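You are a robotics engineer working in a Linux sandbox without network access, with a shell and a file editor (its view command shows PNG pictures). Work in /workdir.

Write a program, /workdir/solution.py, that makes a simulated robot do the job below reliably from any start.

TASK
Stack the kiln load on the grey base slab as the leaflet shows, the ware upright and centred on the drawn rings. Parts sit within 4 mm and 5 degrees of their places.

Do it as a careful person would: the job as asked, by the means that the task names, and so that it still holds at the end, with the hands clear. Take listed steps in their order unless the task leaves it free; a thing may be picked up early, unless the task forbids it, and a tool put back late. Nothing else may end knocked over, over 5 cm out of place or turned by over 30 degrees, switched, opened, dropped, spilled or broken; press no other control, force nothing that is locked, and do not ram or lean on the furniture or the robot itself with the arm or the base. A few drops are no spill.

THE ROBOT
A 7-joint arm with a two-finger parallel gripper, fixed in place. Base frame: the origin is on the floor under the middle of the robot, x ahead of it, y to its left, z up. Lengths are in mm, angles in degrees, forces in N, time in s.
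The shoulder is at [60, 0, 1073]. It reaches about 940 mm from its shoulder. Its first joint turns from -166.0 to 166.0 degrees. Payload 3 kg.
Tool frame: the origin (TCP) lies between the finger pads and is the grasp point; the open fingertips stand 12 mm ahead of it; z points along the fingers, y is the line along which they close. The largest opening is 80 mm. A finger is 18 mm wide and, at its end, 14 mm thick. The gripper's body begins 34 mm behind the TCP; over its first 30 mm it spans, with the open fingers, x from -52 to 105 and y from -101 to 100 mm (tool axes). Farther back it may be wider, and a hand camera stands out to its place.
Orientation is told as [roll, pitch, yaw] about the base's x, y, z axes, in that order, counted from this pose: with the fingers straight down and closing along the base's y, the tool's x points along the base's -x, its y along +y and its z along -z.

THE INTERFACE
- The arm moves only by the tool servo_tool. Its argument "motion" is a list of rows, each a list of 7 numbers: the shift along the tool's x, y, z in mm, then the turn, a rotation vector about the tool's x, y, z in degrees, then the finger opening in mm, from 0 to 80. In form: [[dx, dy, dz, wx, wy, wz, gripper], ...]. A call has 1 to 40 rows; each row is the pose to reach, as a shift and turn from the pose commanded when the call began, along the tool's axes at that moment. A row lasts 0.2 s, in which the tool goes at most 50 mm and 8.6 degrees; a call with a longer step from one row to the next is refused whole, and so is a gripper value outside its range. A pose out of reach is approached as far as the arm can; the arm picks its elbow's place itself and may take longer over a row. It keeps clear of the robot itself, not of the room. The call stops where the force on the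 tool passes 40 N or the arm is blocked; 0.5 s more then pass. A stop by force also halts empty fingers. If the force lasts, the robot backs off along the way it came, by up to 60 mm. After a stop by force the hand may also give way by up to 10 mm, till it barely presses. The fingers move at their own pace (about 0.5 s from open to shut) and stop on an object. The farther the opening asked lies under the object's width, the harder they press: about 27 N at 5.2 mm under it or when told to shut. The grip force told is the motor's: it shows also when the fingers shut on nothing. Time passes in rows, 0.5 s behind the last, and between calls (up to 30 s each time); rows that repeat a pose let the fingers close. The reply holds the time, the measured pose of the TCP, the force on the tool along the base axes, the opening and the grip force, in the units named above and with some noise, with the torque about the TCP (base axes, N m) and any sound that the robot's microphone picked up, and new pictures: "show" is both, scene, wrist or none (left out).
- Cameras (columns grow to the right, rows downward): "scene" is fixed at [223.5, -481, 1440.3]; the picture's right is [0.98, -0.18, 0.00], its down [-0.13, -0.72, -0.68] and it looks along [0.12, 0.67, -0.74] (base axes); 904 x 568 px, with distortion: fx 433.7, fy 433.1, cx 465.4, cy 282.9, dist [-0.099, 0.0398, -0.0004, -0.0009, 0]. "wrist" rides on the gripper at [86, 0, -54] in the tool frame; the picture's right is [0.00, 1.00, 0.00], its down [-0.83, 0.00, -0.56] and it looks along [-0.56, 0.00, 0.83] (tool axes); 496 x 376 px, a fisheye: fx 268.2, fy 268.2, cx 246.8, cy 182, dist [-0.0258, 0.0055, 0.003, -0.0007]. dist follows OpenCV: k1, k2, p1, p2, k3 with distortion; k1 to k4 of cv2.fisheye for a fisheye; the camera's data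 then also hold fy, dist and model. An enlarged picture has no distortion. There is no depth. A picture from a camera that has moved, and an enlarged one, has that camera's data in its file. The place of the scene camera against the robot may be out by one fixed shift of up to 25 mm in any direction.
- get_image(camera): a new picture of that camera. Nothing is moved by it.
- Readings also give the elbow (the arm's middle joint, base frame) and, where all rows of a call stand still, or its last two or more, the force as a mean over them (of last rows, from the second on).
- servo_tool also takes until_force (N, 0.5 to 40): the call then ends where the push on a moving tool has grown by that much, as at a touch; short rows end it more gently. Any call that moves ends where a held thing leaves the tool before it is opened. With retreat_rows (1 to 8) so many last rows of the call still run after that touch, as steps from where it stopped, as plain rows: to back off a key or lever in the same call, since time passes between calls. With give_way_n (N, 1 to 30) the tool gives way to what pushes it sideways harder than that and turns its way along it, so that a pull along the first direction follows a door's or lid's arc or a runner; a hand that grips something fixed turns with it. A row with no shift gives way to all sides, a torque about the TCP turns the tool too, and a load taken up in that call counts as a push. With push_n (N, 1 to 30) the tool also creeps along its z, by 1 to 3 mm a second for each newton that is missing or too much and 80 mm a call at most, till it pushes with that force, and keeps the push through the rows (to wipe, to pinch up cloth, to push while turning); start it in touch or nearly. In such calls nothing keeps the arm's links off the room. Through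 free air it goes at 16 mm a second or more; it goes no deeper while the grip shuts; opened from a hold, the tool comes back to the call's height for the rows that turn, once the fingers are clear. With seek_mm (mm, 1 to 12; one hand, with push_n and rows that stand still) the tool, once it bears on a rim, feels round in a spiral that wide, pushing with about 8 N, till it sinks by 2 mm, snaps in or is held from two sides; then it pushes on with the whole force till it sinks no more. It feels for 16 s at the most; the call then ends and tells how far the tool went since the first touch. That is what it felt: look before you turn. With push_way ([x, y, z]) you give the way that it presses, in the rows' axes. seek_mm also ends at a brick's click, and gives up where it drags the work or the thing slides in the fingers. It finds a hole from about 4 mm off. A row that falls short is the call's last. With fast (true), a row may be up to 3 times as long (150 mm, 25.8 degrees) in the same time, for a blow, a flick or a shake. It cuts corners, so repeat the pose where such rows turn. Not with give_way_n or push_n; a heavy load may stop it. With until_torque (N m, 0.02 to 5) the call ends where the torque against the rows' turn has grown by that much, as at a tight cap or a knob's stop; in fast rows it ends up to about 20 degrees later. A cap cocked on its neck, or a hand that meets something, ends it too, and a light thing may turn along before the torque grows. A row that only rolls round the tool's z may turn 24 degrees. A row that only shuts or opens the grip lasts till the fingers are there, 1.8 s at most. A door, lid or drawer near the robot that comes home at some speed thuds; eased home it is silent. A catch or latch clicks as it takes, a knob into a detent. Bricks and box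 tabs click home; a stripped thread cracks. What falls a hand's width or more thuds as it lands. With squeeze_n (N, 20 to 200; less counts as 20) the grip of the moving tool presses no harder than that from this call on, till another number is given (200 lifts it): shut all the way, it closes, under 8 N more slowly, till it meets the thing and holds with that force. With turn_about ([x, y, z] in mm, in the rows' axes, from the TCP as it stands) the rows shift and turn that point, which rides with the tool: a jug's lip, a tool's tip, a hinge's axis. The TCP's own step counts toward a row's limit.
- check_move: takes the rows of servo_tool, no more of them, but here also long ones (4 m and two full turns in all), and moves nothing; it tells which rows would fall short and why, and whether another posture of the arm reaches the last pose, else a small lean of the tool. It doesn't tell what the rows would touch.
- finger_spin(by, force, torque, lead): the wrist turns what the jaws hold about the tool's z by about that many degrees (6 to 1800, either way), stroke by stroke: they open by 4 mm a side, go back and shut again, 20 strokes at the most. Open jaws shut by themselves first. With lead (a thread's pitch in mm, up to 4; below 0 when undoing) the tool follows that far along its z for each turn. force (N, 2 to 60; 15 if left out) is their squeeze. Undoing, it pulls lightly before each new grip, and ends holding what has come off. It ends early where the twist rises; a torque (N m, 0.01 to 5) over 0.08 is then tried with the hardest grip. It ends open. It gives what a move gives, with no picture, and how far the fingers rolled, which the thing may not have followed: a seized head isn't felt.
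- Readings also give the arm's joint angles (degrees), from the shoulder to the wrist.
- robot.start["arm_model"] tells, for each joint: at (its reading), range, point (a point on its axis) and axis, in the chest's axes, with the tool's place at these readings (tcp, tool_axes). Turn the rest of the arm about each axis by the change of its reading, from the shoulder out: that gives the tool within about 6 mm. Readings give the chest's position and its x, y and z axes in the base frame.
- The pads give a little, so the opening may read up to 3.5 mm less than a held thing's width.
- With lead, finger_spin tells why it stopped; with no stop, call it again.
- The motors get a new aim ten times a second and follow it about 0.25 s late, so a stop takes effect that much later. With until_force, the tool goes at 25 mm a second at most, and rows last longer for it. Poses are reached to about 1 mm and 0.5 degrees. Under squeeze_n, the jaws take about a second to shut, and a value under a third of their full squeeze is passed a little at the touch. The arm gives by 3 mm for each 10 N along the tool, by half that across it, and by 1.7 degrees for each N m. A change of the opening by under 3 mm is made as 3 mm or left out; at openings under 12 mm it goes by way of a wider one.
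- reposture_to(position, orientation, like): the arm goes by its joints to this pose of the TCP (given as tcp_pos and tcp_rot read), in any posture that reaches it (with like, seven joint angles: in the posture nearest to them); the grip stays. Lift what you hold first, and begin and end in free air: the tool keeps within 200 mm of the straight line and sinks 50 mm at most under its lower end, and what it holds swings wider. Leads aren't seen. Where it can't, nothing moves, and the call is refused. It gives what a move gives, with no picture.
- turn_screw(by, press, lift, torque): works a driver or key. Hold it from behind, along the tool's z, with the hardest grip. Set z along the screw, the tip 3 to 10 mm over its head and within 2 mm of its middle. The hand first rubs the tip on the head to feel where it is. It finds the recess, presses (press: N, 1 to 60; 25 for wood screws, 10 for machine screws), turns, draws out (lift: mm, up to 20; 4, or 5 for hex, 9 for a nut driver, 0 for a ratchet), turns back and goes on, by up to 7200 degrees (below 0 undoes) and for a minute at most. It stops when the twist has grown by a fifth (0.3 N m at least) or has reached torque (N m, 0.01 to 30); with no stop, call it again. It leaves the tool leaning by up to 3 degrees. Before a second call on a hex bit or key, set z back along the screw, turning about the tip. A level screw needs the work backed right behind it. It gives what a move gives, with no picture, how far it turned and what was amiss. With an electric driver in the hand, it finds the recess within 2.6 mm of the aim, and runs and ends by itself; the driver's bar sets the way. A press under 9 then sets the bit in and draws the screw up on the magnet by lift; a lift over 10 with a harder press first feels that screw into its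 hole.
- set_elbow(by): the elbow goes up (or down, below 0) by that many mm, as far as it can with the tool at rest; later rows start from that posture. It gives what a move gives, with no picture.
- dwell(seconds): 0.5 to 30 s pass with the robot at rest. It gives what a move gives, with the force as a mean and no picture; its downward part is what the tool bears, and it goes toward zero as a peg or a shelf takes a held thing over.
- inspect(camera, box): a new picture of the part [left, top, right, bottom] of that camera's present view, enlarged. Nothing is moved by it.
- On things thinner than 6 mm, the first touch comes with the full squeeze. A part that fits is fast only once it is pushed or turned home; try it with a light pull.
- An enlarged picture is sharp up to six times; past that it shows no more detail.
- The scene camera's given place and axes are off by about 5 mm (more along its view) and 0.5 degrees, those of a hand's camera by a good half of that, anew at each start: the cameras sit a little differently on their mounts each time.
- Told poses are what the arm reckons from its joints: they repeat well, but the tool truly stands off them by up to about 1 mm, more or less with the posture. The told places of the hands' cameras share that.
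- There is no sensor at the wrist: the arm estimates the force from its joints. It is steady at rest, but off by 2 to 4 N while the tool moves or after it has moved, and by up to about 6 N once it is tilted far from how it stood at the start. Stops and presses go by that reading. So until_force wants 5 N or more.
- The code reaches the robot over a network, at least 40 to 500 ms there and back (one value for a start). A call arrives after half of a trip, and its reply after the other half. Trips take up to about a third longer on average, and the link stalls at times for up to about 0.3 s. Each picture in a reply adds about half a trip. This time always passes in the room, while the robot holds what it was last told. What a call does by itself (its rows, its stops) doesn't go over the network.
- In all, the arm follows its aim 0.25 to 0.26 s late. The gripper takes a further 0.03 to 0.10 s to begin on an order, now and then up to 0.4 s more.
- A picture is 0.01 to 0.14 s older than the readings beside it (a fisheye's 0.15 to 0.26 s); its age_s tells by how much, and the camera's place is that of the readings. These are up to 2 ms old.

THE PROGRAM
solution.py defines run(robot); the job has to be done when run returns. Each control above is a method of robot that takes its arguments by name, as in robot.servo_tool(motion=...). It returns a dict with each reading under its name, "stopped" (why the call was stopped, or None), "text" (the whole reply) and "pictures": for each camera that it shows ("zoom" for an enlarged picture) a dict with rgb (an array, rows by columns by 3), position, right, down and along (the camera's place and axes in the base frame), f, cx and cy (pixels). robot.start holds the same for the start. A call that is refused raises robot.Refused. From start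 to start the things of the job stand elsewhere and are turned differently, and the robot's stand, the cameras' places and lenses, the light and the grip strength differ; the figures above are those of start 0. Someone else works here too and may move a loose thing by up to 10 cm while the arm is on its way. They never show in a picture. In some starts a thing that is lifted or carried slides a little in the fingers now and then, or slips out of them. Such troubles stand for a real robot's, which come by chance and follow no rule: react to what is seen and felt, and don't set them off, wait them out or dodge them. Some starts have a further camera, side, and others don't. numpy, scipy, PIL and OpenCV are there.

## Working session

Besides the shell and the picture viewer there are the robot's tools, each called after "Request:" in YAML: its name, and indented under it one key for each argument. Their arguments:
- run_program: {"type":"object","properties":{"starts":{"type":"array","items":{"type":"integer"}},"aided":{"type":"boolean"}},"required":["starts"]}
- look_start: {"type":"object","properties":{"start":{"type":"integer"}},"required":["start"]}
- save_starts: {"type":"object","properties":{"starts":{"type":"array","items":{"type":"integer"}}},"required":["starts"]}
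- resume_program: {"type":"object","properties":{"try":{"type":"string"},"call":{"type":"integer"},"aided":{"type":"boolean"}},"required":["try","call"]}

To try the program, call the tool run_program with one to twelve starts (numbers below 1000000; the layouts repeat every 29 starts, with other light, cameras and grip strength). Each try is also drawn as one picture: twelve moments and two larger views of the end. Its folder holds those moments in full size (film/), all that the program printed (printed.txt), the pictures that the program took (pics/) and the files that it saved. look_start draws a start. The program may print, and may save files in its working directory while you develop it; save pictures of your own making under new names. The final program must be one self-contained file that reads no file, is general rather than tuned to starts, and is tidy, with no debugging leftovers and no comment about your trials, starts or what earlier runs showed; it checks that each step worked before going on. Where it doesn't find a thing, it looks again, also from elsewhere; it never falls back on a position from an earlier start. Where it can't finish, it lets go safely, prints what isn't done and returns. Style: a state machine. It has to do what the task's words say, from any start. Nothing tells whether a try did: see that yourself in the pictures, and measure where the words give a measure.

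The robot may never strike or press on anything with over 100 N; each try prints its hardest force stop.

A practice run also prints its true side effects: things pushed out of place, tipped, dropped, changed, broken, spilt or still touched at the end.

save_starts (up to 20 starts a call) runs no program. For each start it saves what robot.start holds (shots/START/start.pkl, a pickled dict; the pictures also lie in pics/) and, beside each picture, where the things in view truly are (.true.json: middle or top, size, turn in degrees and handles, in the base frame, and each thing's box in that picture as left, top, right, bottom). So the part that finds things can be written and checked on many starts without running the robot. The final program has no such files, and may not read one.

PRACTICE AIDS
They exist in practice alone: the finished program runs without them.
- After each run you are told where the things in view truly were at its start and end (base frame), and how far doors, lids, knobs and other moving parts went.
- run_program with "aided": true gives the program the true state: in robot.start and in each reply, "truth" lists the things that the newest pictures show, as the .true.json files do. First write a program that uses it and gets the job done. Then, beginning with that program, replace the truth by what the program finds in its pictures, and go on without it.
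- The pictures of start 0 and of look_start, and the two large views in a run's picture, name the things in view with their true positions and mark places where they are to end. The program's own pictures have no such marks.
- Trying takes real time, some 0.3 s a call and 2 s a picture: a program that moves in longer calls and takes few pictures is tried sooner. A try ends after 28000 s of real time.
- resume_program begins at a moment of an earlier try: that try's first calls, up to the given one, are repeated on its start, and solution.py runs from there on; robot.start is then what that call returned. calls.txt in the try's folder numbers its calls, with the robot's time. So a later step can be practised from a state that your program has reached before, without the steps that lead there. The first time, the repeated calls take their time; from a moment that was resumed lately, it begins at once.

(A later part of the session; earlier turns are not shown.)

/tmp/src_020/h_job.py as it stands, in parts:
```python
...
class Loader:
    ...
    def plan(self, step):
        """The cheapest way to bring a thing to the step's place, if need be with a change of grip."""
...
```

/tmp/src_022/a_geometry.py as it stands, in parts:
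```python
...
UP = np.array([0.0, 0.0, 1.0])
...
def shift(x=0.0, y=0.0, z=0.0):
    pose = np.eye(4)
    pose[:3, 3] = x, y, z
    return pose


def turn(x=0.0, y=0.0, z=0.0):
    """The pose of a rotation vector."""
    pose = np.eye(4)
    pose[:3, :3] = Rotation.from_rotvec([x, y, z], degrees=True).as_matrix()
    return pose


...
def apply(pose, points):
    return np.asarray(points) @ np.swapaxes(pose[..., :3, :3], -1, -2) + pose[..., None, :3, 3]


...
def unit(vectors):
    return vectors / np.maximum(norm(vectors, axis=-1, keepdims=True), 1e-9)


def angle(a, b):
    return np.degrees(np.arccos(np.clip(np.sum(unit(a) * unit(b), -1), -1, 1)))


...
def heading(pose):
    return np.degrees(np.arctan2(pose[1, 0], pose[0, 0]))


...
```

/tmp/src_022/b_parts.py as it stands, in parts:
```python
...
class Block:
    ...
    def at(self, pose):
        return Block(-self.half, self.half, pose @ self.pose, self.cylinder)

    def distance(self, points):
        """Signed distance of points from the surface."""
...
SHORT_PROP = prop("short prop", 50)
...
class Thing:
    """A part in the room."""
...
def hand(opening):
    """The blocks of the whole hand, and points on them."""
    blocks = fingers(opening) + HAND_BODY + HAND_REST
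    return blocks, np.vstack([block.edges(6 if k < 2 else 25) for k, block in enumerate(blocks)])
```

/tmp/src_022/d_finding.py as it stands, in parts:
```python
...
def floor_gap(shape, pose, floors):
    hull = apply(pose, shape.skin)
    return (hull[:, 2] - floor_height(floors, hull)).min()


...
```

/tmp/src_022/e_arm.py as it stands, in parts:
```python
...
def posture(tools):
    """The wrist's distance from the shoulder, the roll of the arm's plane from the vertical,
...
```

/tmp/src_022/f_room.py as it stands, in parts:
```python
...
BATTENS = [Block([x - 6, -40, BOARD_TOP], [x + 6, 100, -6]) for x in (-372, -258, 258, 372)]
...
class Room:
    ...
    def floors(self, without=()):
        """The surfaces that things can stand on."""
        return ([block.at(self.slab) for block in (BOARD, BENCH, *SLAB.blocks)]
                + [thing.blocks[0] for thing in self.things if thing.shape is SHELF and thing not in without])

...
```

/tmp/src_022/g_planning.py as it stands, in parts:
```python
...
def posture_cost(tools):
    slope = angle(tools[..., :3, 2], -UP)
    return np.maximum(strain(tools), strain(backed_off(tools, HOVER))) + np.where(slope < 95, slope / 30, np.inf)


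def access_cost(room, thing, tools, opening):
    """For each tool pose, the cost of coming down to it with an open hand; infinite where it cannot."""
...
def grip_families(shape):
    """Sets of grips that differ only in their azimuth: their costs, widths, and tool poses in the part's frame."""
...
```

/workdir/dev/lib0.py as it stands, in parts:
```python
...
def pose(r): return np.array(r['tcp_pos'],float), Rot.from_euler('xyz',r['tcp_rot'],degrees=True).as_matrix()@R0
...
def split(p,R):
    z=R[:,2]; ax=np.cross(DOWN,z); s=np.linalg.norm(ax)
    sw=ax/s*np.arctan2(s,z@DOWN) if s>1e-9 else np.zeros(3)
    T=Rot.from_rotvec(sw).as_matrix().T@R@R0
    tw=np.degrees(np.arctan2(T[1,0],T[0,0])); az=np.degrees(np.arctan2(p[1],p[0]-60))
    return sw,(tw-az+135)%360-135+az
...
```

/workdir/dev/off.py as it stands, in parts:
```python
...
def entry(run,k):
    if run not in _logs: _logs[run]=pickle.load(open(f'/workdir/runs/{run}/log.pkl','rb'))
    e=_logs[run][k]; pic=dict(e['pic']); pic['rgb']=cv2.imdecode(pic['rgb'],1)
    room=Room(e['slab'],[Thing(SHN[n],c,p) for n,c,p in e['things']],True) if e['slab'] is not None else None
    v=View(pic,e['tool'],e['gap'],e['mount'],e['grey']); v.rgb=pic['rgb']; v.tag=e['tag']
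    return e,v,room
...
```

```bash
cd /workdir && cat src/c_vision.py; cat dev/plan.py dev/off.py
```

```text
# ---------------------------------------------------------------- pictures

# From log colours to lightness, redness and yellowness.
OPPONENT = np.array([[1 / 3, 1 / 3, 1 / 3], [1, -1, 0], [0.5, 0.5, -1]], np.float32)
EDGE_WEIGHTS = np.array([1, 2.2, 1.6], np.float32)
FAINT_EDGE = 0.022
# Redness and yellowness of each surface against the grey of the slab, in light and in shade.
PAINTS = {"blue": ((-0.04, -0.22), (-0.12, -0.6)), "green": ((-0.07, 0.2), (-0.18, 0.75)),
          "yellow": ((0.05, 0.38), (0.2, 0.9)), "terracotta": ((0.3, 0.4), (0.52, 0.65)),
          "buff": ((0.02, 0.11), (0.16, 0.42)), "clay": ((0.09, 0.11), (0.14, 0.2)),
          "wood": ((0.16, 0.24), (0.28, 0.52)), "grey": ((-0.1, -0.14), (0.03, 0.03))}


def sample(image, pixels):
    flat = np.float32(pixels.reshape(-1, 2))
    padded = np.zeros((len(flat) // 1024 + 1, 1024, 2), np.float32)
    padded.reshape(-1, 2)[:len(flat)] = flat
    values = cv2.remap(image, padded, None, cv2.INTER_LINEAR, borderMode=cv2.BORDER_REPLICATE)
    return values.reshape(-1, *image.shape[2:])[:len(flat)].reshape(pixels.shape[:-1] + image.shape[2:])


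def project(lens, camera, points):
    """Pixels of points for a plain or a fisheye lens."""
    local = (points - camera[:3, 3]) @ camera[:3, :3]
    if lens.get("model") == "fisheye":
        off_axis = np.hypot(local[..., 0], local[..., 1]) + 1e-9
        theta = np.minimum(np.arctan2(off_axis, local[..., 2]), 1.6)
        scale = theta * np.polyval([*lens["dist"][::-1], 1], theta ** 2) / off_axis
    else:
        scale = 1 / np.maximum(local[..., 2], 1e-3)
    return local[..., :2] * scale[..., None] * [lens["f"], lens.get("fy", lens["f"])] + [lens["cx"], lens["cy"]]


class View:
    """A picture of the hand camera, with the pose and the opening of the hand that took it."""

    def __init__(self, picture, tool, opening, mount, grey):
        self.lens = {key: value for key, value in picture.items() if key != "rgb"}
        self.tool, self.grey = tool, grey
        self.camera = tool @ mount
        self.eye = self.camera[:3, 3]
        self.size = np.array(picture["rgb"].shape[1::-1])
        self.hand = [block.at(tool) for block in fingers(opening) + HAND_BODY[:1]]
        self.colours = cv2.GaussianBlur(np.log(picture["rgb"].astype(np.float32) + 10) @ OPPONENT.T, (0, 0), 0.8)
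        dy, dx = np.gradient(self.colours * EDGE_WEIGHTS, axis=(0, 1))
        xx, yy, xy = (dx * dx).sum(2), (dy * dy).sum(2), (dx * dy).sum(2)
        self.grain = np.dstack([xx - yy, 2 * xy]) / (xx + yy + FAINT_EDGE ** 2)[..., None]

    def paints(self):
        """For each paint, a picture of how likely it is that a pixel shows it."""
        tint, likeness = self.colours[..., 1:] - self.grey, {}
        for paint, ends in PAINTS.items():
            lit, shaded = np.float32(ends)
            share = np.clip((tint - lit) @ (shaded - lit) / np.square(shaded - lit).sum(), 0, 1)
            likeness[paint] = 1 / (np.square(tint - lit - share[..., None] * (shaded - lit)).sum(2) + 0.03 ** 2)
        best = np.max(list(likeness.values()), 0)
        return {paint: like / best for paint, like in likeness.items()}

    def project(self, points):
        return project(self.lens, self.camera, points)

    def pixels_per_mm(self, point):
        return self.lens["f"] / norm(point - self.eye)

    def sees(self, points, screens=()):
        pixels = self.project(points)
        seen = ((pixels > 3) & (pixels < self.size - 4)).all(1)
        if self.lens.get("model") == "fisheye":
            seen &= norm(pixels - self.size / 2, axis=1) < 0.55 * self.size[0]
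        if seen.any():
            blocks, middle = (*self.hand, *screens), points.mean(0)
            ray, places = middle - self.eye, np.array([block.pose[:3, 3] for block in blocks]) - self.eye
            aside = norm(places - np.clip(places @ ray / (ray @ ray), 0, 1)[:, None] * ray, axis=1)
            for block, gap in zip(blocks, aside - norm(points - middle, axis=1).max()):
                if gap < block.radius:
                    seen &= ~block.hides(self.eye, points)
        return seen

    def shows(self, points, screens, share):
        return self.pixels_per_mm(points.mean(0)) > 0.75 and self.sees(points, screens).mean() > share

    def trace(self, shape, pose, screens=()):
        """The visible contour of a part: points, their pixels, normals in the picture, which are drawn."""
        points, tangents, drawn = shape.contour(spot(inv(pose), self.eye))
        points, tangents = apply(pose, points), tangents @ pose[:3, :3].T
        seen = self.sees(points, screens)
        points, tangents = points[seen], tangents[seen]
        pixels = self.project(points)
        along = unit(self.project(points + 0.1 * tangents) - pixels)
        return points, pixels, along[:, ::-1] * [1, -1], drawn[seen]

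    def nearest_edges(self, pixels, normals, drawn, reach, line_width=0):
        """How far along each normal an edge or a drawn line lies, and how clear it is (0 to 1).

        Dark red lines up to line_width pixels wide do not count as edges."""
        steps = np.arange(-np.ceil(reach) - 4.5, np.ceil(reach) + 4.6, 0.5)
        cut = sample(self.colours, pixels[:, None] + steps[:, None] * normals[:, None]) * EDGE_WEIGHTS
        blank = ndimage.grey_closing(cut * [1, -1, 1], size=(1, int(2 * line_width) | 1, 1))[:, 4:-4]
        cut, steps = cut[:, 4:-4], steps[4:-4]
        edge = norm(blank[:, 6:-2] - blank[:, 2:-6], axis=2) / 2
        ridge = (cut[:, :-8] + cut[:, 8:] - 2 * cut[:, 4:-4]) @ [0.25, -0.15, 0]
        strength = np.where(drawn[:, None], np.maximum(ridge, 0), edge)
        steps = steps[4:-4]
        before, here, after = strength[:, :-2], strength[:, 1:-1], strength[:, 2:]
        merit = np.sqrt(here) * (here >= before) * (here > after) * np.exp(-0.5 * (steps[1:-1] / reach) ** 2)
        best = np.arange(len(pixels)), merit.argmax(1)
        before, here, after = before[best], here[best], after[best]
        fine = 0.25 * (before - after) / np.minimum(before - 2 * here + after, -1e-6)
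        clear = (merit[best] > 0) * here ** 2 / (here ** 2 + FAINT_EDGE ** 2)
        return steps[1:-1][best[1]] + np.clip(fine, -0.25, 0.25), clear


# ---------------------------------------------------------------- fitting models to pictures

# How far a fit may stray from its first guess: shifts, then turns.
FREE = (20, 20, 20, 20, 20, 20)
LEVEL = (20, 20, 0.5, 0.1, 0.1, 20)
STEADY = (4, 4, 4, 1.5, 1.5, 8)
SHAKY = (4, 4, 4, 8, 8, 8)
IN_FINGERS = (0.3, 0.1, 3, 0.2, 3, 0.2)
NO_OFFSET = np.zeros((1, 3))


def edge_match(shape, pose, views, screens=(), offsets=NO_OFFSET):
    """How well the contour lies on edges (1 at best), for each offset of the pose."""
    total, count = np.zeros(len(offsets)), 0
    for view in views:
        points, _, normals, _ = view.trace(shape, pose, screens)
        doubled = np.stack([normals[:, 0] ** 2 - normals[:, 1] ** 2, 2 * normals.prod(1)], 1)
        total += (sample(view.grain, view.project(points + offsets[:, None])) * doubled).sum((1, 2))
        count += len(points)
    return total / max(count, 30)


def paint_match(shape, paint, pose, views, screens=(), offsets=NO_OFFSET):
    """How much of the part shows its paint (1 at best), for each offset of the pose."""
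    total, count, core = np.zeros(len(offsets)), 0, apply(pose, shape.core)
    for view in views:
        points = core[view.sees(core, screens)]
        total += sample(view.paints[paint], view.project(points + offsets[:, None])).sum(1)
        count += len(points)
    return total / max(count, len(core) / 4)


def refine(shape, pose, views, reaches=(3, 2, 1.2, 0.8), spread=FREE, frame=None, screens=()):
    """Pull the contour onto the edges that lie within each reach in turn.

    The spread holds along and about the axes of the frame, or of the base's axes through the part's middle."""
    axes = np.eye(6) if frame is None else np.kron(np.eye(2), frame[:3, :3])
    stiffness = axes @ np.diag(1 / np.square(spread)) @ axes.T
    strayed = np.zeros(6)
    for reach in reaches:
        middle = spot(pose, shape.middle) if frame is None else frame[:3, 3]
        rows, gaps, weights = [], [], []
        for view in views:
            points, pixels, normals, drawn = view.trace(shape, pose, screens)
            scale = view.pixels_per_mm(middle)
            line_width = min(2.4 * scale, 5.5) if shape is CONE_PACK else 0
            gap, clear = view.nearest_edges(pixels, normals, drawn, max(reach * scale, 1.5), line_width)
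            slope = ((view.project(points[:, None] + 0.1 * np.eye(3)) - pixels[:, None])
                     * normals[:, None]).sum(2) * 10
            rows.append(np.hstack([slope, np.radians(np.cross(points - middle, slope))]) / scale)
            gaps.append(gap / scale)
            weights.append(clear * min(1.0, scale / 2) ** 2)
        rows, gaps, weights = np.vstack(rows), np.concatenate(gaps), np.concatenate(weights)
        step = np.zeros(6)
        for _ in range(4):
            trust = weights / (1 + ((gaps - rows @ step) / (0.45 * reach)) ** 2)
            step = np.linalg.solve(rows.T * trust @ rows + stiffness,
                                   rows.T * trust @ gaps - stiffness @ strayed)
        pose, strayed = nudged(pose, step, middle), strayed + step
    return pose


def ring_votes(view, height):
    """A plan of the level plane at this height that is bright at the middles of drawn rings."""
    ray = view.camera[:3, :3] @ [*(view.size / 2 - [view.lens["cx"], view.lens["cy"]]) / view.lens["f"], 1]
    corner = view.eye + ray * (height - view.eye[2]) / ray[2] - [340, 340, 0]
    cells = corner + grid(np.arange(0, 680, 1.5), np.arange(0, 680, 1.5), [0])
    side = int(np.sqrt(len(cells)))
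    pixels = view.project(cells)
    plan = sample(view.colours, pixels).reshape(side, side, 3) @ np.float32([-1, 1.5, 0])
    ridges = np.clip(plan - cv2.medianBlur(plan, 5), -0.03, 0.06)
    ridges *= ((pixels > 0) & (pixels < view.size - 1)).all(1).reshape(side, side)
    radius = norm(grid(np.arange(-19, 20), np.arange(-19, 20)), axis=1).reshape(39, 39) * 1.5 - RING_RADIUS
    band, surround = np.exp(-0.5 * radius ** 2), np.exp(-0.5 * (radius / 2.5) ** 2)
    return cv2.filter2D(ridges, -1, np.float32(band / band.sum() - surround / surround.sum())), corner


def find_plates(view, heights):
    """The slab and the shelves in a view, by their three rings, as (shape, pose)."""
    pattern = np.array(list(RINGS.values()))
    guesses = []
    for height in heights:
        votes, corner = ring_votes(view, height)
        peaks = np.argwhere((votes == ndimage.maximum_filter(votes, 13)) & (votes > 0.002))
        peaks = peaks[np.argsort(-votes[tuple(peaks.T)])[:14]]
        for picks in itertools.permutations(peaks, 3):
            rings = corner[:2] + 1.5 * np.array(picks)
            if abs(norm(rings[1] - rings[0]) - norm(pattern[1] - pattern[0])) < 4:
                pose = turn(z=np.degrees(np.arctan2(*(rings[1] - rings[0])[::-1])))
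                pose[:3, 3] = *(rings - pattern @ pose[:2, :2].T).mean(0), height
                if np.abs(pattern @ pose[:2, :2].T + pose[:2, 3] - rings).max() < 3:
                    guesses.append((min(votes[tuple(pick)] for pick in picks), pose))
    plates = []
    for _, pose in sorted(guesses, key=lambda guess: -guess[0]):
        if all(norm(pose[:2, 3] - other[:2, 3]) > 100 for _, other in plates):
            pose = refine(SLAB, pose, [view], (3, 2, 1.5), (20, 20, 20, 0.1, 0.1, 20))
            if rings_seen(pose, [view]) > 0.4:
                slots, bridge = (sample(view.colours, view.project(apply(pose, points)))[:, 0]
                                 for points in (SLOT_MIDDLES, SLAB.core))
                plates.append((SHELF if slots.max() < np.median(bridge) - 0.3 else SLAB, pose))
    return plates


def rings_seen(pose, views, screens=()):
    """The share of a plate's rings that shows where the pose puts it."""
    found = []
    for view in views:
        _, pixels, normals, drawn = view.trace(SLAB, pose, screens)
        near = max(0.8, 0.7 * view.pixels_per_mm(pose[:3, 3]))
        gap, clear = view.nearest_edges(pixels, normals, drawn, 3 * near)
        found += list((np.abs(gap) < near) & (clear > 0.15))
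    return np.sum(found) / max(len(found), 40)


def calibrate(views, slab):
    """The slab's pose and the camera's mount that agree best with views from several sides."""
    slabs = [slab] * len(views)
    for reaches in ((5, 3, 2), (1.5, 0.8)):
        slabs = [refine(SLAB, pose, [view], reaches, (20, 20, 20, 0.3, 0.3, 20)) for pose, view in zip(slabs, views)]
    sights = []
    for pose, view in zip(slabs, views):
        if rings_seen(pose, [view]) > 0.4:
            points, pixels, normals, drawn = view.trace(SLAB, pose)
            gap, clear = view.nearest_edges(pixels, normals, drawn, 2)
            sights.append((view, apply(inv(pose), points), pixels + gap[:, None] * normals, normals * clear[:, None]))
    if len(sights) < 3:
        return None

    def unpack(x):
        return shift(*x[:3]) @ slab @ turn(z=x[3]), CAMERA_MOUNT @ shift(*x[4:7]) @ turn(*x[7:])

    def misfit(x):
        pose, mount = unpack(x)
        gaps = [((project(view.lens, view.tool @ mount, apply(pose, points)) - pixels) * normals).sum(1)
                for view, points, pixels, normals in sights]
        return np.concatenate(gaps + [np.tile(x[4:] / [3, 3, 3, 0.5, 0.5, 0.5], 30)])

    return unpack(least_squares(misfit, np.zeros(10), loss="soft_l1").x)
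exec(open('/workdir/dev/off.py').read())
SH={'short kiln prop':SHORT_PROP,'tall kiln prop':TALL_PROP,'unfired pinch pot':POT,'drip saucer':SAUCER,'unfired beaker':BEAKER,'cone pack':CONE_PACK,'unfired salt dish':BOWL,'slotted kiln shelf':SHELF}
LYING={6:176,0:179,16:-177,22:-88}
def world(st):
    tr=truth(st); sh=[t for t in tr if 'shelf' in t['name']]
    slab=shift(*np.mean([t['centre'] for t in sh],0)[:2],764)@turn(z=sh[0]['yaw'])@shift(y=-30)
    room=Room(slab); room.all_seen=True
    cols={SHORT_PROP:['buff']*3,TALL_PROP:['buff']*3,POT:['blue','green','yellow'],SAUCER:['terracotta']*2,BEAKER:['green','blue'],CONE_PACK:['clay'],BOWL:['yellow'],SHELF:['grey']*2}
    for t in tr:
        s=SH.get(t['name'])
        if s is None: continue
        c=np.array(t['centre'])
        if s is SHELF: p=shift(*c[:2],769)@turn(z=t['yaw'])
        else:
            az=heading(slab)+(LYING[st] if t['tilt']>80 else -90)
            p=shift(*c)@turn(z=az)@turn(y=t['tilt'])@turn(z=t['yaw']-az)@shift(*-s.middle)
            p=settled(s,p,room.floors(),3); p[2,3]-=floor_gap(s,p,room.floors())
        room.things.append(Thing(s,cols[s].pop(0),p))
    return room
def desc(room,m):
    tool=inv(m.grip); r=lambda p:(inv(room.slab)@p)
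    return f"{m.thing.shape.name} {r(m.thing.pose)[:3,3].round()} t{tilt(m.thing.pose):.0f} -> {r(m.goal)[:3,3].round()} z{r(m.goal)[:3,2].round(1)} c{m.cost:.1f} w{m.width:.0f} lean{angle(tool[:3,2],-UP):.0f} slope{angle(m.pick[:3,2],-UP):.0f}/{angle(m.place[:3,2],-UP):.0f}"
def play(room,o,until=None,hook=None,thr=8):
    load=Load(room); load.steps=[s for s in load.steps if s.shape is not BOWL or any(t.shape is BOWL for t in room.things)]
    pl=Planner(load,lambda e:True); pl.look_ahead()
    for n in range(40):
        step=load.next_step()
        if step is None or until and until(load): return True
        t0=time.time(); m=pl.next_move(step)
        if m is None: o.append(f'NO WAY {step.name}'); return False
        try: room.route(within_reach(shift(z=25)@m.pick),backed_off(m.place,ABOVE_SEAT),m.opening,m.thing,m.grip)
        except Trouble as e: o.append('NO ROUTE')
        d=desc(room,m)+f' {time.time()-t0:.0f}s'
        m.thing.pose=m.goal
        if load.part(step) is not m.thing: m.thing.detours+=1; o.append('* '+d)
        elif m.cost>thr: o.append('  '+d)
    o.append('LOOP'); return False
if __name__=='__main__':
  for st in map(int,sys.argv[1:]):
    o=[]; t0=time.time(); play(world(st),o)
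    print(st,f'{time.time()-t0:.0f}s','\n    '.join(o),flush=True)
import glob,pickle,json,time,sys,os
for f in sorted(glob.glob('/workdir/src/*.py')): exec(compile(open(f).read(),f,'exec'))
np.set_printoptions(suppress=True,linewidth=170)
def load(st,run='008'):
    d=pickle.load(open(f'/workdir/runs/{run}_start{st}/log.pkl','rb'))
    for e in d['log']:
        if e['pic']['rgb'].ndim==1: e['pic']['rgb']=cv2.imdecode(e['pic']['rgb'],1)
    return d
def grey_of(d):
    if 'grey' not in d:
        pts=apply(d['slab'],grid(np.arange(-90,91,15),np.arange(-70,71,14),[0]))
        vs=[View(e['pic'],e['tool'],e['gap'],d['mount'],0) for e in d['log'] if e['tag']=='cal']
        d['grey']=np.median(np.vstack([sample(v.colours,v.project(pts[v.sees(pts)])) for v in vs]),0)[1:]
    return d['grey']
def mk(e,d):
    v=View(e['pic'],e['tool'],e['gap'],d['mount'],grey_of(d)); v.rgb=e['pic']['rgb']; v.tag=e['tag']; return v
def truth(st): return json.load(open(f'/workdir/shots/{st%29}/pics/000_scene.true.json'))['things']
S8=[29,30,31,33,35,41,43,45,48,51,24,55]
def overlay(v,items,gain=None):
    im=v.rgb[:,:,::-1].astype(float); im=np.clip(im*(gain if gain is not None else 120/im.mean()),0,255).astype(np.uint8).copy()
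    for shape,pose,*col in items:
        for u in v.trace(shape,pose)[1]: cv2.circle(im,(int(u[0]*16),int(u[1]*16)),10,col[0] if col else (0,0,255),-1,16,4)
    return im
SHN={s.name:s for s in (SHORT_PROP,TALL_PROP,POT,SAUCER,BEAKER,CONE_PACK,BOWL,SHELF)}
_logs={}
def entry(run,k):
    if run not in _logs: _logs[run]=pickle.load(open(f'/workdir/runs/{run}/log.pkl','rb'))
    e=_logs[run][k]; pic=dict(e['pic']); pic['rgb']=cv2.imdecode(pic['rgb'],1)
    room=Room(e['slab'],[Thing(SHN[n],c,p) for n,c,p in e['things']],True) if e['slab'] is not None else None
    v=View(pic,e['tool'],e['gap'],e['mount'],e['grey']); v.rgb=pic['rgb']; v.tag=e['tag']
    return e,v,room
def crop(v,items,size=370,screens=()):
    P=np.vstack([v.project(apply(p,s.skin)) for s,p,*c in items]); c=(P.min(0)+P.max(0))/2; h=np.ptp(P,axis=0).max()/2+14; k=size/(2*h)
    M=np.array([[k,0,size/2-k*c[0]],[0,k,size/2-k*c[1]]]); im=cv2.warpAffine(v.rgb[...,::-1],M,(size,size),flags=cv2.INTER_CUBIC)
    im=np.clip(im*(125/im.mean()),0,255).astype(np.uint8)
    for s,p,col in items:
        for u in v.trace(s,p,screens)[1]@M[:,:2].T+M[:,2]: cv2.circle(im,(int(u[0]*16),int(u[1]*16)),20,col,-1,16,4)
    return im
def sheet(ims,n=4,path='/workdir/pics/v.png'):
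    ims=list(ims)
    while len(ims)%n: ims.append(np.zeros_like(ims[0]))
    cv2.imwrite(path,np.vstack([np.hstack(ims[i:i+n]) for i in range(0,len(ims),n)]))
```

```bash
cd /workdir && ls runs/022_start74 && cut -c1-220 runs/022_start74/trace.txt | tail -70; cat runs/022_start74/printed.txt
```

```text
calls.txt
film
film.png
log.pkl
pics
printed.txt
solution.py
trace.txt
   t123.5 [-166.5 -105.2   46.7] t0.3 h165 gap 24.9 gf 33.5 F [1.0, -0.3, -0.3] q [67, 35, 17, 113, -17, 35, -24]  []
CARRY left short prop [181s cpu 27]
   t125.5 [-74.5 -55.8  78. ] t0.1 h150 gap 24.9 gf 33.8 F [1.2, 0.0, 0.3] q [60, 29, 15, 116, -12, 36, -22]  []
   t127.0 [-75.2 -56.5  62.2] t0.6 h150 gap 24.9 gf 33.8 F [1.0, -1.1, 0.5] q [60, 31, 15, 116, -13, 34, -22]  []
   view 20
   inhand later 1.75 shift [-0.1 -0.  -0.5] swing [ 0.   0.5 -0. ] spin 0.0
SET_DOWN left short prop [186s cpu 27]
   t128.5 [-75.3 -56.1  56. ] t0.1 h150 gap 24.9 gf 33.7 F [1.1, -0.4, 0.4] q [60, 32, 14, 116, -14, 34, -21]  []
   t130.9 [-74.8 -55.6  45.2] t0.3 h150 gap 24.9 gf 33.9 F [1.3, -0.8, 1.1] q [60, 33, 14, 116, -14, 33, -21]  []
   t131.9 [-74.8 -55.5  45.3] t0.3 h150 gap 28.0 gf 0.0 F [1.1, -0.9, 1.6] q [60, 33, 14, 116, -14, 33, -21]  []
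   t133.2 [-74.8 -55.5  45.3] t0.3 h150 gap 33.9 gf 0.1 F [1.2, -0.9, 1.6] q [60, 33, 14, 116, -14, 33, -21]  []
   t135.6 [-74.6 -56.2 115.2] t0.3 h150 gap 33.9 gf 0.0 F [0.8, 0.1, 0.9] q [58, 25, 17, 116, -11, 40, -23]  []
CHECK left short prop [194s cpu 27]
   view 21
   seen potg=1.94(0.3/0) bowly=1.87(0.3/0) shortb=1.70(1.4/0) shortb=1.73(1.1/0)
   placed left short prop [0.2 1.  0. ] 1.1/0.0
CHOOSE left short prop [195s cpu 27]
   plan short prop [-425.7 -121.4  -17.2] t90.0 h93 -> [-280.   -90.    -9.5] t90.0 h0 cost 17.6 w25 lean 100
APPROACH right short prop [278s cpu 76]
   t169.8 [-453.9 -136.6   58.8] t14.5 h-176 gap 37.8 gf 0.0 F [-0.1, -0.9, 0.8] q [90, 61, 18, 67, -27, 42, -23]  []
   view 22
   seen shortb=1.84(4.7/1)
CHOOSE right short prop [281s cpu 76]
   plan short prop [-421.8 -118.7  -17.4] t90.0 h94 -> [-280.   -90.    -9.5] t90.0 h0 cost 17.4 w25 lean 100
APPROACH right short prop [360s cpu 127]
   t201.1 [-450.  -134.4   59.1] t14.5 h-175 gap 37.8 gf 0.0 F [-0.2, -1.2, 1.2] q [90, 60, 19, 68, -27, 41, -24]  []
   view 23
   seen shortb=1.86(0.9/0)
GRIP right short prop [362s cpu 127]
   t202.7 [-451.  -129.4   25.6] t14.4 h-175 gap 37.8 gf 0.0 F [1.2, -0.4, 2.1] q [90, 65, 18, 64, -27, 40, -25]  []
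   t205.0 [-450.9 -120.9  -10.8] t14.5 h-174 gap 37.8 gf 0.1 F [0.5, -1.0, 2.1] q [90, 71, 18, 59, -27, 40, -26]  []
   view 24
   seen shortb=-0.03(0.2/0)
   LOST [('short prop', 'buff', '[-422.7 -118.5  -17.6] t90.0 h94')]
   !! Trouble('a short prop is not where it was')
RECOVER right short prop [364s cpu 127]
   t207.8 [-450.3 -133.4   58. ] t14.5 h-174 gap 37.8 gf 0.0 F [0.9, -2.2, 1.3] q [89, 61, 19, 68, -27, 41, -25]  []
SEARCH right short prop [365s cpu 127]
   t211.8 [-457.8 -197.3  186.9] t0.1 h90 gap 79.8 gf 0.0 F [1.2, -1.3, 1.5] q [101, 52, 10, 56, -8, 72, 64]  []
   view 25
   t214.1 [-402.6 -174.9  186.4] t0.2 h135 gap 79.8 gf 0.0 F [2.0, -1.0, 0.9] q [92, 43, 15, 74, -11, 64, 17]  []
   view 26
   seen
   found False []
   found True ['shortb=1.75']
   missing [] cornered []
      shelf grey [315.   28.8   4.7] t0.0 h-0
      shelf grey [-314.8   30.     5.8] t0.0 h0
      pot blue [-143.1  -37.9  -21.9] t0.0 h45
      pot green [-199.  -191.6  -21.9] t0.0 h180
      beaker green [ 186.8 -192.2  -22. ] t0.0 h45
      beaker blue [175.1  28.3 -22. ] t0.0 h45
      saucer terracotta [  96.9 -146.5  -22. ] t0.0 h45
      bowl yellow [ -81.9 -130.7  -21.9] t0.0 h45
      saucer terracotta [  16.  -216.9  -25. ] t23.8 h-135
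      tall prop buff [ 290.8 -111.1  -22. ] t0.0 h45
      pot yellow [-150.    95.9  -21.9] t0.0 h-90
      tall prop buff [ 353.8 -197.2  -22. ] t0.0 h45
      tall prop buff [ 416.8 -182.4  -22. ] t0.0 h45
      short prop buff [ 0.  56.3  0. ] t0.0 h10
      short prop buff [-75.4 -55.    0. ] t0.0 h30
      cone pack clay [ 179.9 -106.2  -22. ] t0.0 h91
      short prop buff [-437.   -54.1  -21.4] t90.0 h108
CHOOSE right short prop [377s cpu 133]
GIVE_UP right short prop [402s cpu 149]
FINISH right short prop [402s cpu 149]
   t240.9 [  0.9 -90.1 352.3] t9.8 h90 gap 79.8 gf 0.2 F [1.6, -0.1, 0.9] q [63, 2, 5, 108, 4, 79, 22]  []
END 412s cpu 150
   back short prop 1 [0.  0.3 0. ]
   left short prop 1 [-0.4  1.   0. ]
grip: a short prop is not where it was
There is no way to bring the right short prop to its place.
Not done: right short prop, blue pot, green pot, yellow pot, lower shelf, back tall prop, left tall prop, right tall prop, left saucer, right saucer, front cone pack, green beaker, blue beaker, upper shelf, yellow bowl
```

```bash
cd /workdir && cat dev/views.py; python3 dev/views.py runs/022_start74 22 24 25 26
```

```text
import sys,pickle,cv2,numpy as np
d=sys.argv[1]; L=pickle.load(open(d+'/log.pkl','rb'))
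ims=[]
for k in map(int,sys.argv[2:]):
    im=cv2.imdecode(L[k]['pic']['rgb'],1)[...,::-1].copy()
    im=cv2.resize(im,(496,376)) if im.shape[:2]!=(376,496) and im.shape[0]!=im.shape[1] else im
    c=np.zeros((376,496,3),np.uint8); s=min(376/im.shape[0],496/im.shape[1]); im=cv2.resize(im,None,fx=s,fy=s,interpolation=cv2.INTER_AREA); c[:im.shape[0],:im.shape[1]]=im[:376,:496]
    cv2.putText(c,f"{k} {L[k]['tag']}",(5,18),0,0.6,(0,255,255),2); ims.append(c)
while len(ims)%3: ims.append(np.zeros_like(ims[0]))
cv2.imwrite('/workdir/pics/v.png',np.vstack([np.hstack(ims[i:i+3]) for i in range(0,len(ims),3)]))
```

View /workdir/pics/v.png

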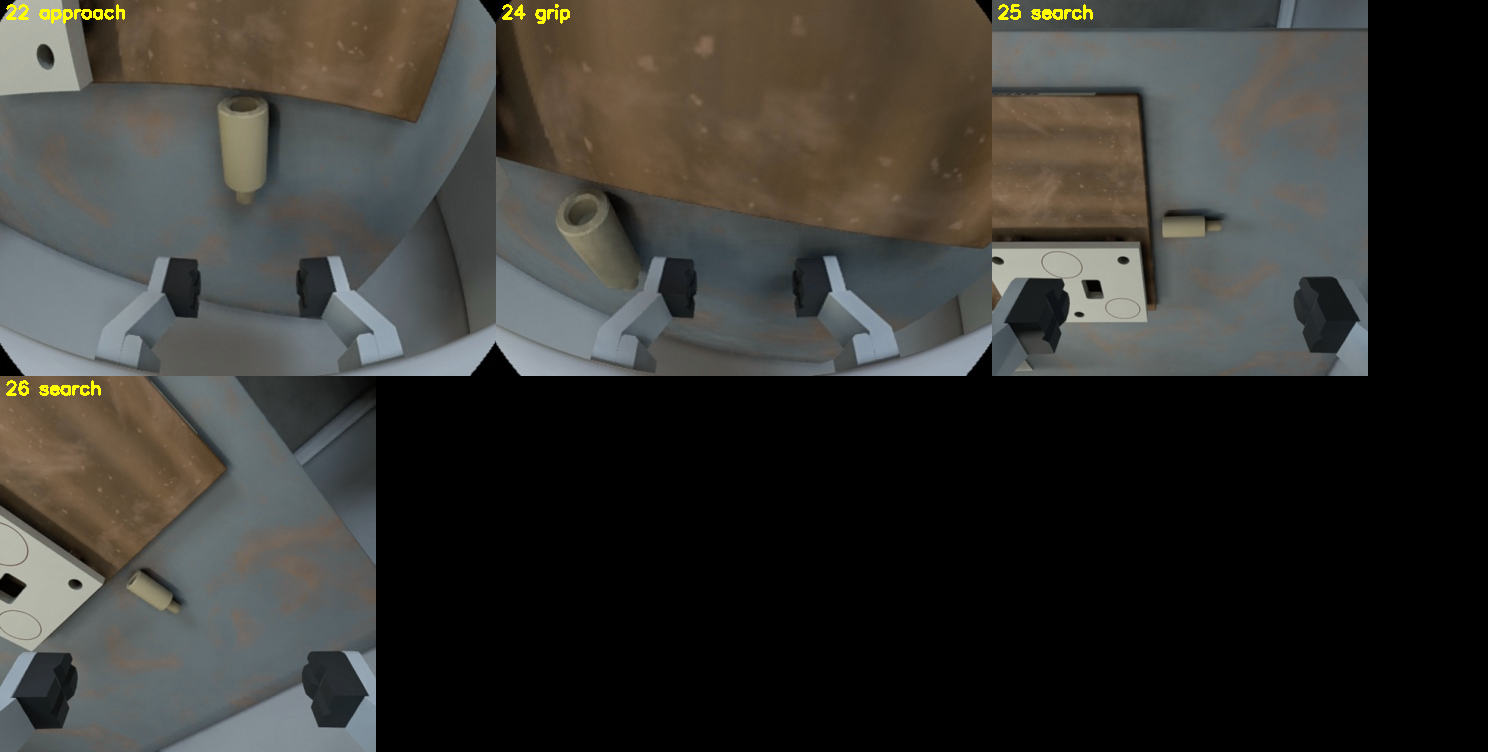

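```bash
cd /workdir && cat > dev/t7.py <<'EOF'
exec(open('/workdir/dev/plan.py').read().split("if __name__")[0])
e,v,room=entry('022_start74',26)
z=unit(np.array([np.cos(np.radians(108+90)),np.sin(np.radians(108+90)),0]))
def lying(room,x,y,az,z=None,shape=SHORT_PROP):
    p=room.slab@shift(x,y,0)@turn(z=az)@turn(y=90)@shift(*-shape.middle)
    p[2,3]-=floor_gap(shape,p,room.floors()); return p
print(room.slab[:3,3],heading(room.slab))
t=Thing(SHORT_PROP,'buff',lying(room,-470,-56,183)); room.things.append(t)
print(t.middle)
costs,widths,fam=grip_families(SHORT_PROP)
for c,w,tools in zip(costs,widths,fam):
    picks=t.pose@tools
    pc=posture_cost(picks); ac=access_cost(room,t,picks,w+13)
    st=posture(picks)[0]
    sl=angle(picks[:,:3,2],-UP)
    ok=sl<80
    if ok.any():
        k=np.argmin(np.where(ok,st,1e9))
        print(f"c{c:.1f} w{w} lean{angle(tools[0,:3,2],-UP):.0f} h{tools[0,2,3]:.0f} pc{pc.min():.1f} ac{ac.min():.1f} minstretch {st[k]:.0f} slope {sl[k]:.0f}") if np.isfinite(pc.min()) else None
EOF
OMP_NUM_THREADS=1 python3 dev/t7.py
```

```text
[310.16969177 565.98109525 764.64646246] -44.729753585068444
[-63.14510534 856.96573448 743.20515516]
c2.5 w25 lean100 h39 pc7.7 acinf minstretch 710 slope 60
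c2.5 w25 lean100 h39 pc5.5 acinf minstretch 710 slope 60
c2.8 w25 lean110 h39 pc6.7 acinf minstretch 703 slope 62
c2.8 w25 lean110 h39 pc3.6 acinf minstretch 703 slope 62
c3.0 w25 lean120 h38 pc8.4 acinf minstretch 702 slope 48
c3.0 w25 lean120 h38 pc3.1 acinf minstretch 702 slope 48
c2.8 w25 lean90 h30 pc8.8 acinf minstretch 716 slope 60
c2.8 w25 lean90 h30 pc8.2 acinf minstretch 716 slope 60
c3.0 w25 lean100 h29 pc6.4 acinf minstretch 699 slope 60
c3.0 w25 lean100 h29 pc3.9 acinf minstretch 699 slope 60
c3.2 w25 lean110 h28 pc5.4 acinf minstretch 692 slope 62
c3.2 w25 lean110 h28 pc2.3 acinf minstretch 692 slope 62
c3.5 w25 lean120 h27 pc7.4 acinf minstretch 692 slope 48
c3.5 w25 lean120 h26 pc1.7 acinf minstretch 692 slope 48
c3.9 w25 lean135 h25 pc5.1 acinf minstretch 692 slope 52
c3.9 w25 lean135 h25 pc2.9 acinf minstretch 692 slope 52
c4.2 w25 lean150 h24 pc5.5 acinf minstretch 692 slope 64
c4.2 w25 lean150 h24 pc5.5 acinf minstretch 692 slope 64
c3.2 w25 lean90 h9 pc6.2 acinf minstretch 698 slope 60
c3.2 w25 lean90 h9 pc4.4 acinf minstretch 698 slope 60
c3.5 w25 lean100 h7 pc5.1 acinf minstretch 682 slope 60
c3.5 w25 lean100 h7 pc1.7 acinf minstretch 682 slope 60
c3.8 w25 lean110 h6 pc5.6 acinf minstretch 675 slope 62
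c3.8 w25 lean110 h6 pc1.1 acinf minstretch 675 slope 62
c4.0 w25 lean120 h5 pc7.7 acinf minstretch 675 slope 48
c4.0 w25 lean120 h5 pc1.2 acinf minstretch 675 slope 48
c4.4 w25 lean135 h3 pc4.6 acinf minstretch 675 slope 52
c4.4 w25 lean135 h3 pc2.7 acinf minstretch 675 slope 52
c4.8 w25 lean150 h1 pc5.5 acinf minstretch 675 slope 64
c4.8 w25 lean150 h1 pc5.0 acinf minstretch 675 slope 64
c8.2 w12 lean110 h58 pc8.2 acinf minstretch 715 slope 62
c8.2 w12 lean110 h58 pc6.6 acinf minstretch 715 slope 62
c8.5 w12 lean120 h57 pc9.3 acinf minstretch 714 slope 48
c8.5 w12 lean120 h57 pc4.6 acinf minstretch 714 slope 48
```

```bash
cd /workdir && cat >> dev/t7.py <<'EOF'
print('----')
fl=room.floors()
for c,w,tools in zip(costs,widths,fam):
    picks=t.pose@tools
    pc=posture_cost(picks)
    if w==25 and pc.min()<4:
        for k in np.where(pc<5)[0]:
            T=picks[k]
            blocks,skin=hand(38)
            P=apply(T,skin)
            names=['board','bench','slab','shelfR','shelfL']
            d=[f"{n}:{f.distance(P).min():.1f}@{skin[f.distance(P).argmin()].round().astype(int).tolist()}" for n,f in zip(names,fl) if f.distance(P).min()<6]
            d+=[f"batten:{b.at(room.slab).distance(P).min():.1f}" for b in BATTENS if b.at(room.slab).distance(P).min()<6]
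            print(f"lean{angle(tools[0,:3,2],-UP):.0f} h{tools[0,2,3]:.0f} az{k*10} pc{pc[k]:.1f} slope{angle(T[:3,2],-UP):.0f}",d)
EOF
OMP_NUM_THREADS=1 python3 dev/t7.py | sed -n '/----/,$p' | head -70
```

```text
----
lean110 h39 az320 pc3.9 slope44 ['board:-4.8@[32, 81, -70]', 'bench:-19.7@[21, 102, -50]', 'shelfL:-0.8@[110, -16, -48]']
lean110 h39 az330 pc3.6 slope36 ['board:-1.5@[32, 104, -70]', 'bench:-14.5@[21, 102, -34]', 'shelfL:-0.8@[110, -16, -48]']
lean120 h38 az320 pc3.3 slope48 ['board:-5.7@[32, 104, -107]', 'bench:-19.6@[-21, 102, -34]', 'shelfL:-0.4@[72, -16, -48]', 'batten:-2.3']
lean120 h38 az330 pc3.1 slope41 ['board:-4.6@[26, 103, -70]', 'bench:-19.7@[21, 102, -34]', 'shelfL:1.1@[72, -16, -48]', 'batten:-3.7']
lean120 h38 az340 pc3.5 slope36 ['board:-5.9@[91, 16, -48]', 'bench:-10.2@[9, 33, 12]', 'shelfL:2.3@[110, -16, -90]', 'batten:-4.7']
lean100 h29 az310 pc4.9 slope51 ['board:-1.3@[32, 104, -107]', 'bench:-19.9@[-21, 79, -34]']
lean100 h29 az320 pc4.1 slope41 ['board:-0.4@[26, 103, -70]', 'bench:-19.2@[-21, 102, -34]']
lean100 h29 az330 pc3.9 slope31 ['board:3.5@[26, 103, -50]', 'bench:-9.5@[9, 33, 12]']
lean110 h28 az310 pc3.7 slope53 ['board:-4.9@[32, 104, -125]', 'bench:-19.9@[26, 80, -50]', 'shelfL:4.7@[110, -16, -48]']
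lean110 h28 az320 pc2.5 slope44 ['board:-6.0@[32, 104, -88]', 'bench:-19.4@[26, 103, -50]', 'shelfL:1.0@[110, -16, -48]']
lean110 h28 az330 pc2.3 slope36 ['board:-0.8@[26, 80, -50]', 'bench:-11.3@[21, 102, -34]', 'shelfL:-2.6@[110, -16, -48]']
lean110 h28 az340 pc3.2 slope28 ['board:5.7@[21, 102, -34]', 'bench:-6.0@[9, 33, 12]', 'shelfL:-2.5@[110, -16, -48]']
lean120 h26 az310 pc4.5 slope56 ['board:-4.7@[110, 16, -69]', 'bench:-19.3@[-9, 103, -70]', 'shelfL:1.7@[110, -16, -69]']
lean120 h26 az320 pc2.4 slope48 ['board:-5.2@[21, 57, -50]', 'bench:-19.2@[21, 79, -34]', 'shelfL:-1.6@[110, -16, -69]']
lean120 h26 az330 pc1.7 slope41 ['board:-5.8@[110, 0, -48]', 'bench:-16.7@[21, 102, -34]', 'shelfL:-1.9@[72, -16, -48]', 'batten:4.0']
lean120 h26 az340 pc2.2 slope36 ['board:-5.7@[110, 0, -48]', 'bench:-7.0@[9, 33, 12]', 'shelfL:-0.2@[72, -16, -48]', 'batten:1.0']
lean120 h26 az350 pc3.3 slope31 ['board:-5.3@[110, 0, -48]', 'bench:-1.8@[9, 33, 12]', 'shelfL:1.0@[80, -9, -70]', 'batten:-1.2']
lean135 h25 az320 pc4.3 slope57 ['board:-5.6@[91, 16, -90]', 'bench:-19.9@[32, 104, -88]', 'shelfL:2.6@[91, -16, -90]', 'batten:-1.6']
lean135 h25 az330 pc3.2 slope52 ['board:-5.7@[80, 9, -70]', 'bench:-19.9@[26, 103, -50]', 'shelfL:-0.6@[72, -16, -90]', 'batten:1.8']
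lean135 h25 az340 pc2.9 slope48 ['board:-5.8@[26, 80, -50]', 'bench:-18.5@[110, -16, -48]', 'shelfL:-4.6@[72, -16, -90]', 'batten:4.8']
lean135 h25 az350 pc3.8 slope46 ['board:-5.7@[110, -16, -90]', 'bench:-17.1@[110, -16, -48]', 'shelfL:-4.0@[72, -16, -90]', 'batten:3.6']
lean100 h7 az310 pc3.6 slope51 ['board:-4.2@[21, 57, -50]', 'bench:-19.4@[32, 104, -70]']
lean100 h7 az320 pc2.3 slope41 ['board:-5.8@[21, 57, -34]', 'bench:-19.5@[0, 102, -34]']
lean100 h7 az330 pc1.7 slope31 ['board:-5.5@[21, 79, -34]', 'bench:-7.8@[9, 33, 12]']
lean100 h7 az340 pc2.8 slope22 ['board:2.1@[21, 102, -34]', 'bench:-2.9@[9, 33, 12]']
lean110 h6 az310 pc4.0 slope53 ['board:-4.6@[32, 104, -125]', 'bench:-19.5@[9, 103, -70]', 'shelfL:5.1@[110, -16, -48]']
lean110 h6 az320 pc2.0 slope44 ['board:-4.6@[32, 104, -88]', 'bench:-18.0@[0, 102, -34]', 'shelfL:1.2@[110, -16, -48]']
lean110 h6 az330 pc1.2 slope36 ['board:-5.4@[9, 103, -50]', 'bench:-9.6@[21, 102, -34]', 'shelfL:-2.7@[110, -16, -48]']
lean110 h6 az340 pc1.1 slope28 ['board:-3.1@[21, 102, -34]', 'bench:-4.2@[9, 33, 12]', 'shelfL:-4.3@[110, -16, -48]']
lean110 h6 az350 pc2.5 slope22 ['bench:1.1@[9, 33, 12]', 'shelfL:-2.3@[110, -16, -48]']
lean120 h5 az0 pc3.3 slope30 ['board:-5.0@[110, -16, -48]', 'bench:5.5@[9, -24, 12]', 'shelfL:-0.4@[21, -79, -34]']
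lean120 h5 az310 pc4.7 slope56 ['board:-4.4@[26, 57, -70]', 'bench:-19.7@[-11, 104, -70]', 'shelfL:1.4@[91, -16, -48]']
lean120 h5 az320 pc2.7 slope48 ['board:-5.3@[91, 16, -48]', 'bench:-18.1@[21, 102, -50]', 'shelfL:-1.6@[110, -16, -69]']
lean120 h5 az330 pc1.7 slope41 ['board:-6.0@[32, 104, -70]', 'bench:-15.2@[21, 102, -34]', 'shelfL:-2.7@[110, -16, -69]']
lean120 h5 az340 pc1.2 slope36 ['board:-4.7@[110, 0, -48]', 'bench:-5.4@[9, 33, 12]', 'shelfL:-1.9@[72, -16, -48]']
lean120 h5 az350 pc1.3 slope31 ['board:-4.9@[110, 0, -48]', 'bench:-0.1@[9, 33, 12]', 'shelfL:0.2@[72, -16, -48]']
lean135 h3 az0 pc3.2 slope45 ['board:-4.8@[110, 16, -90]', 'bench:-15.1@[110, 16, -48]', 'shelfL:-3.8@[26, -103, -50]']
lean135 h3 az320 pc4.2 slope57 ['board:-5.9@[-32, 104, -70]', 'bench:-19.0@[0, 102, -50]', 'shelfL:1.5@[91, -16, -90]']
lean135 h3 az330 pc3.5 slope52 ['board:-5.9@[110, 0, -90]', 'bench:-19.9@[110, 0, -48]', 'shelfL:-1.0@[72, -16, -90]']
lean135 h3 az340 pc2.7 slope48 ['board:-5.7@[0, 102, -34]', 'bench:-17.4@[110, 0, -48]', 'shelfL:-3.8@[72, -16, -90]']
lean135 h3 az350 pc2.8 slope46 ['board:-4.9@[110, 0, -90]', 'bench:-18.5@[110, -16, -48]', 'shelfL:-5.4@[72, -16, -90]']
```

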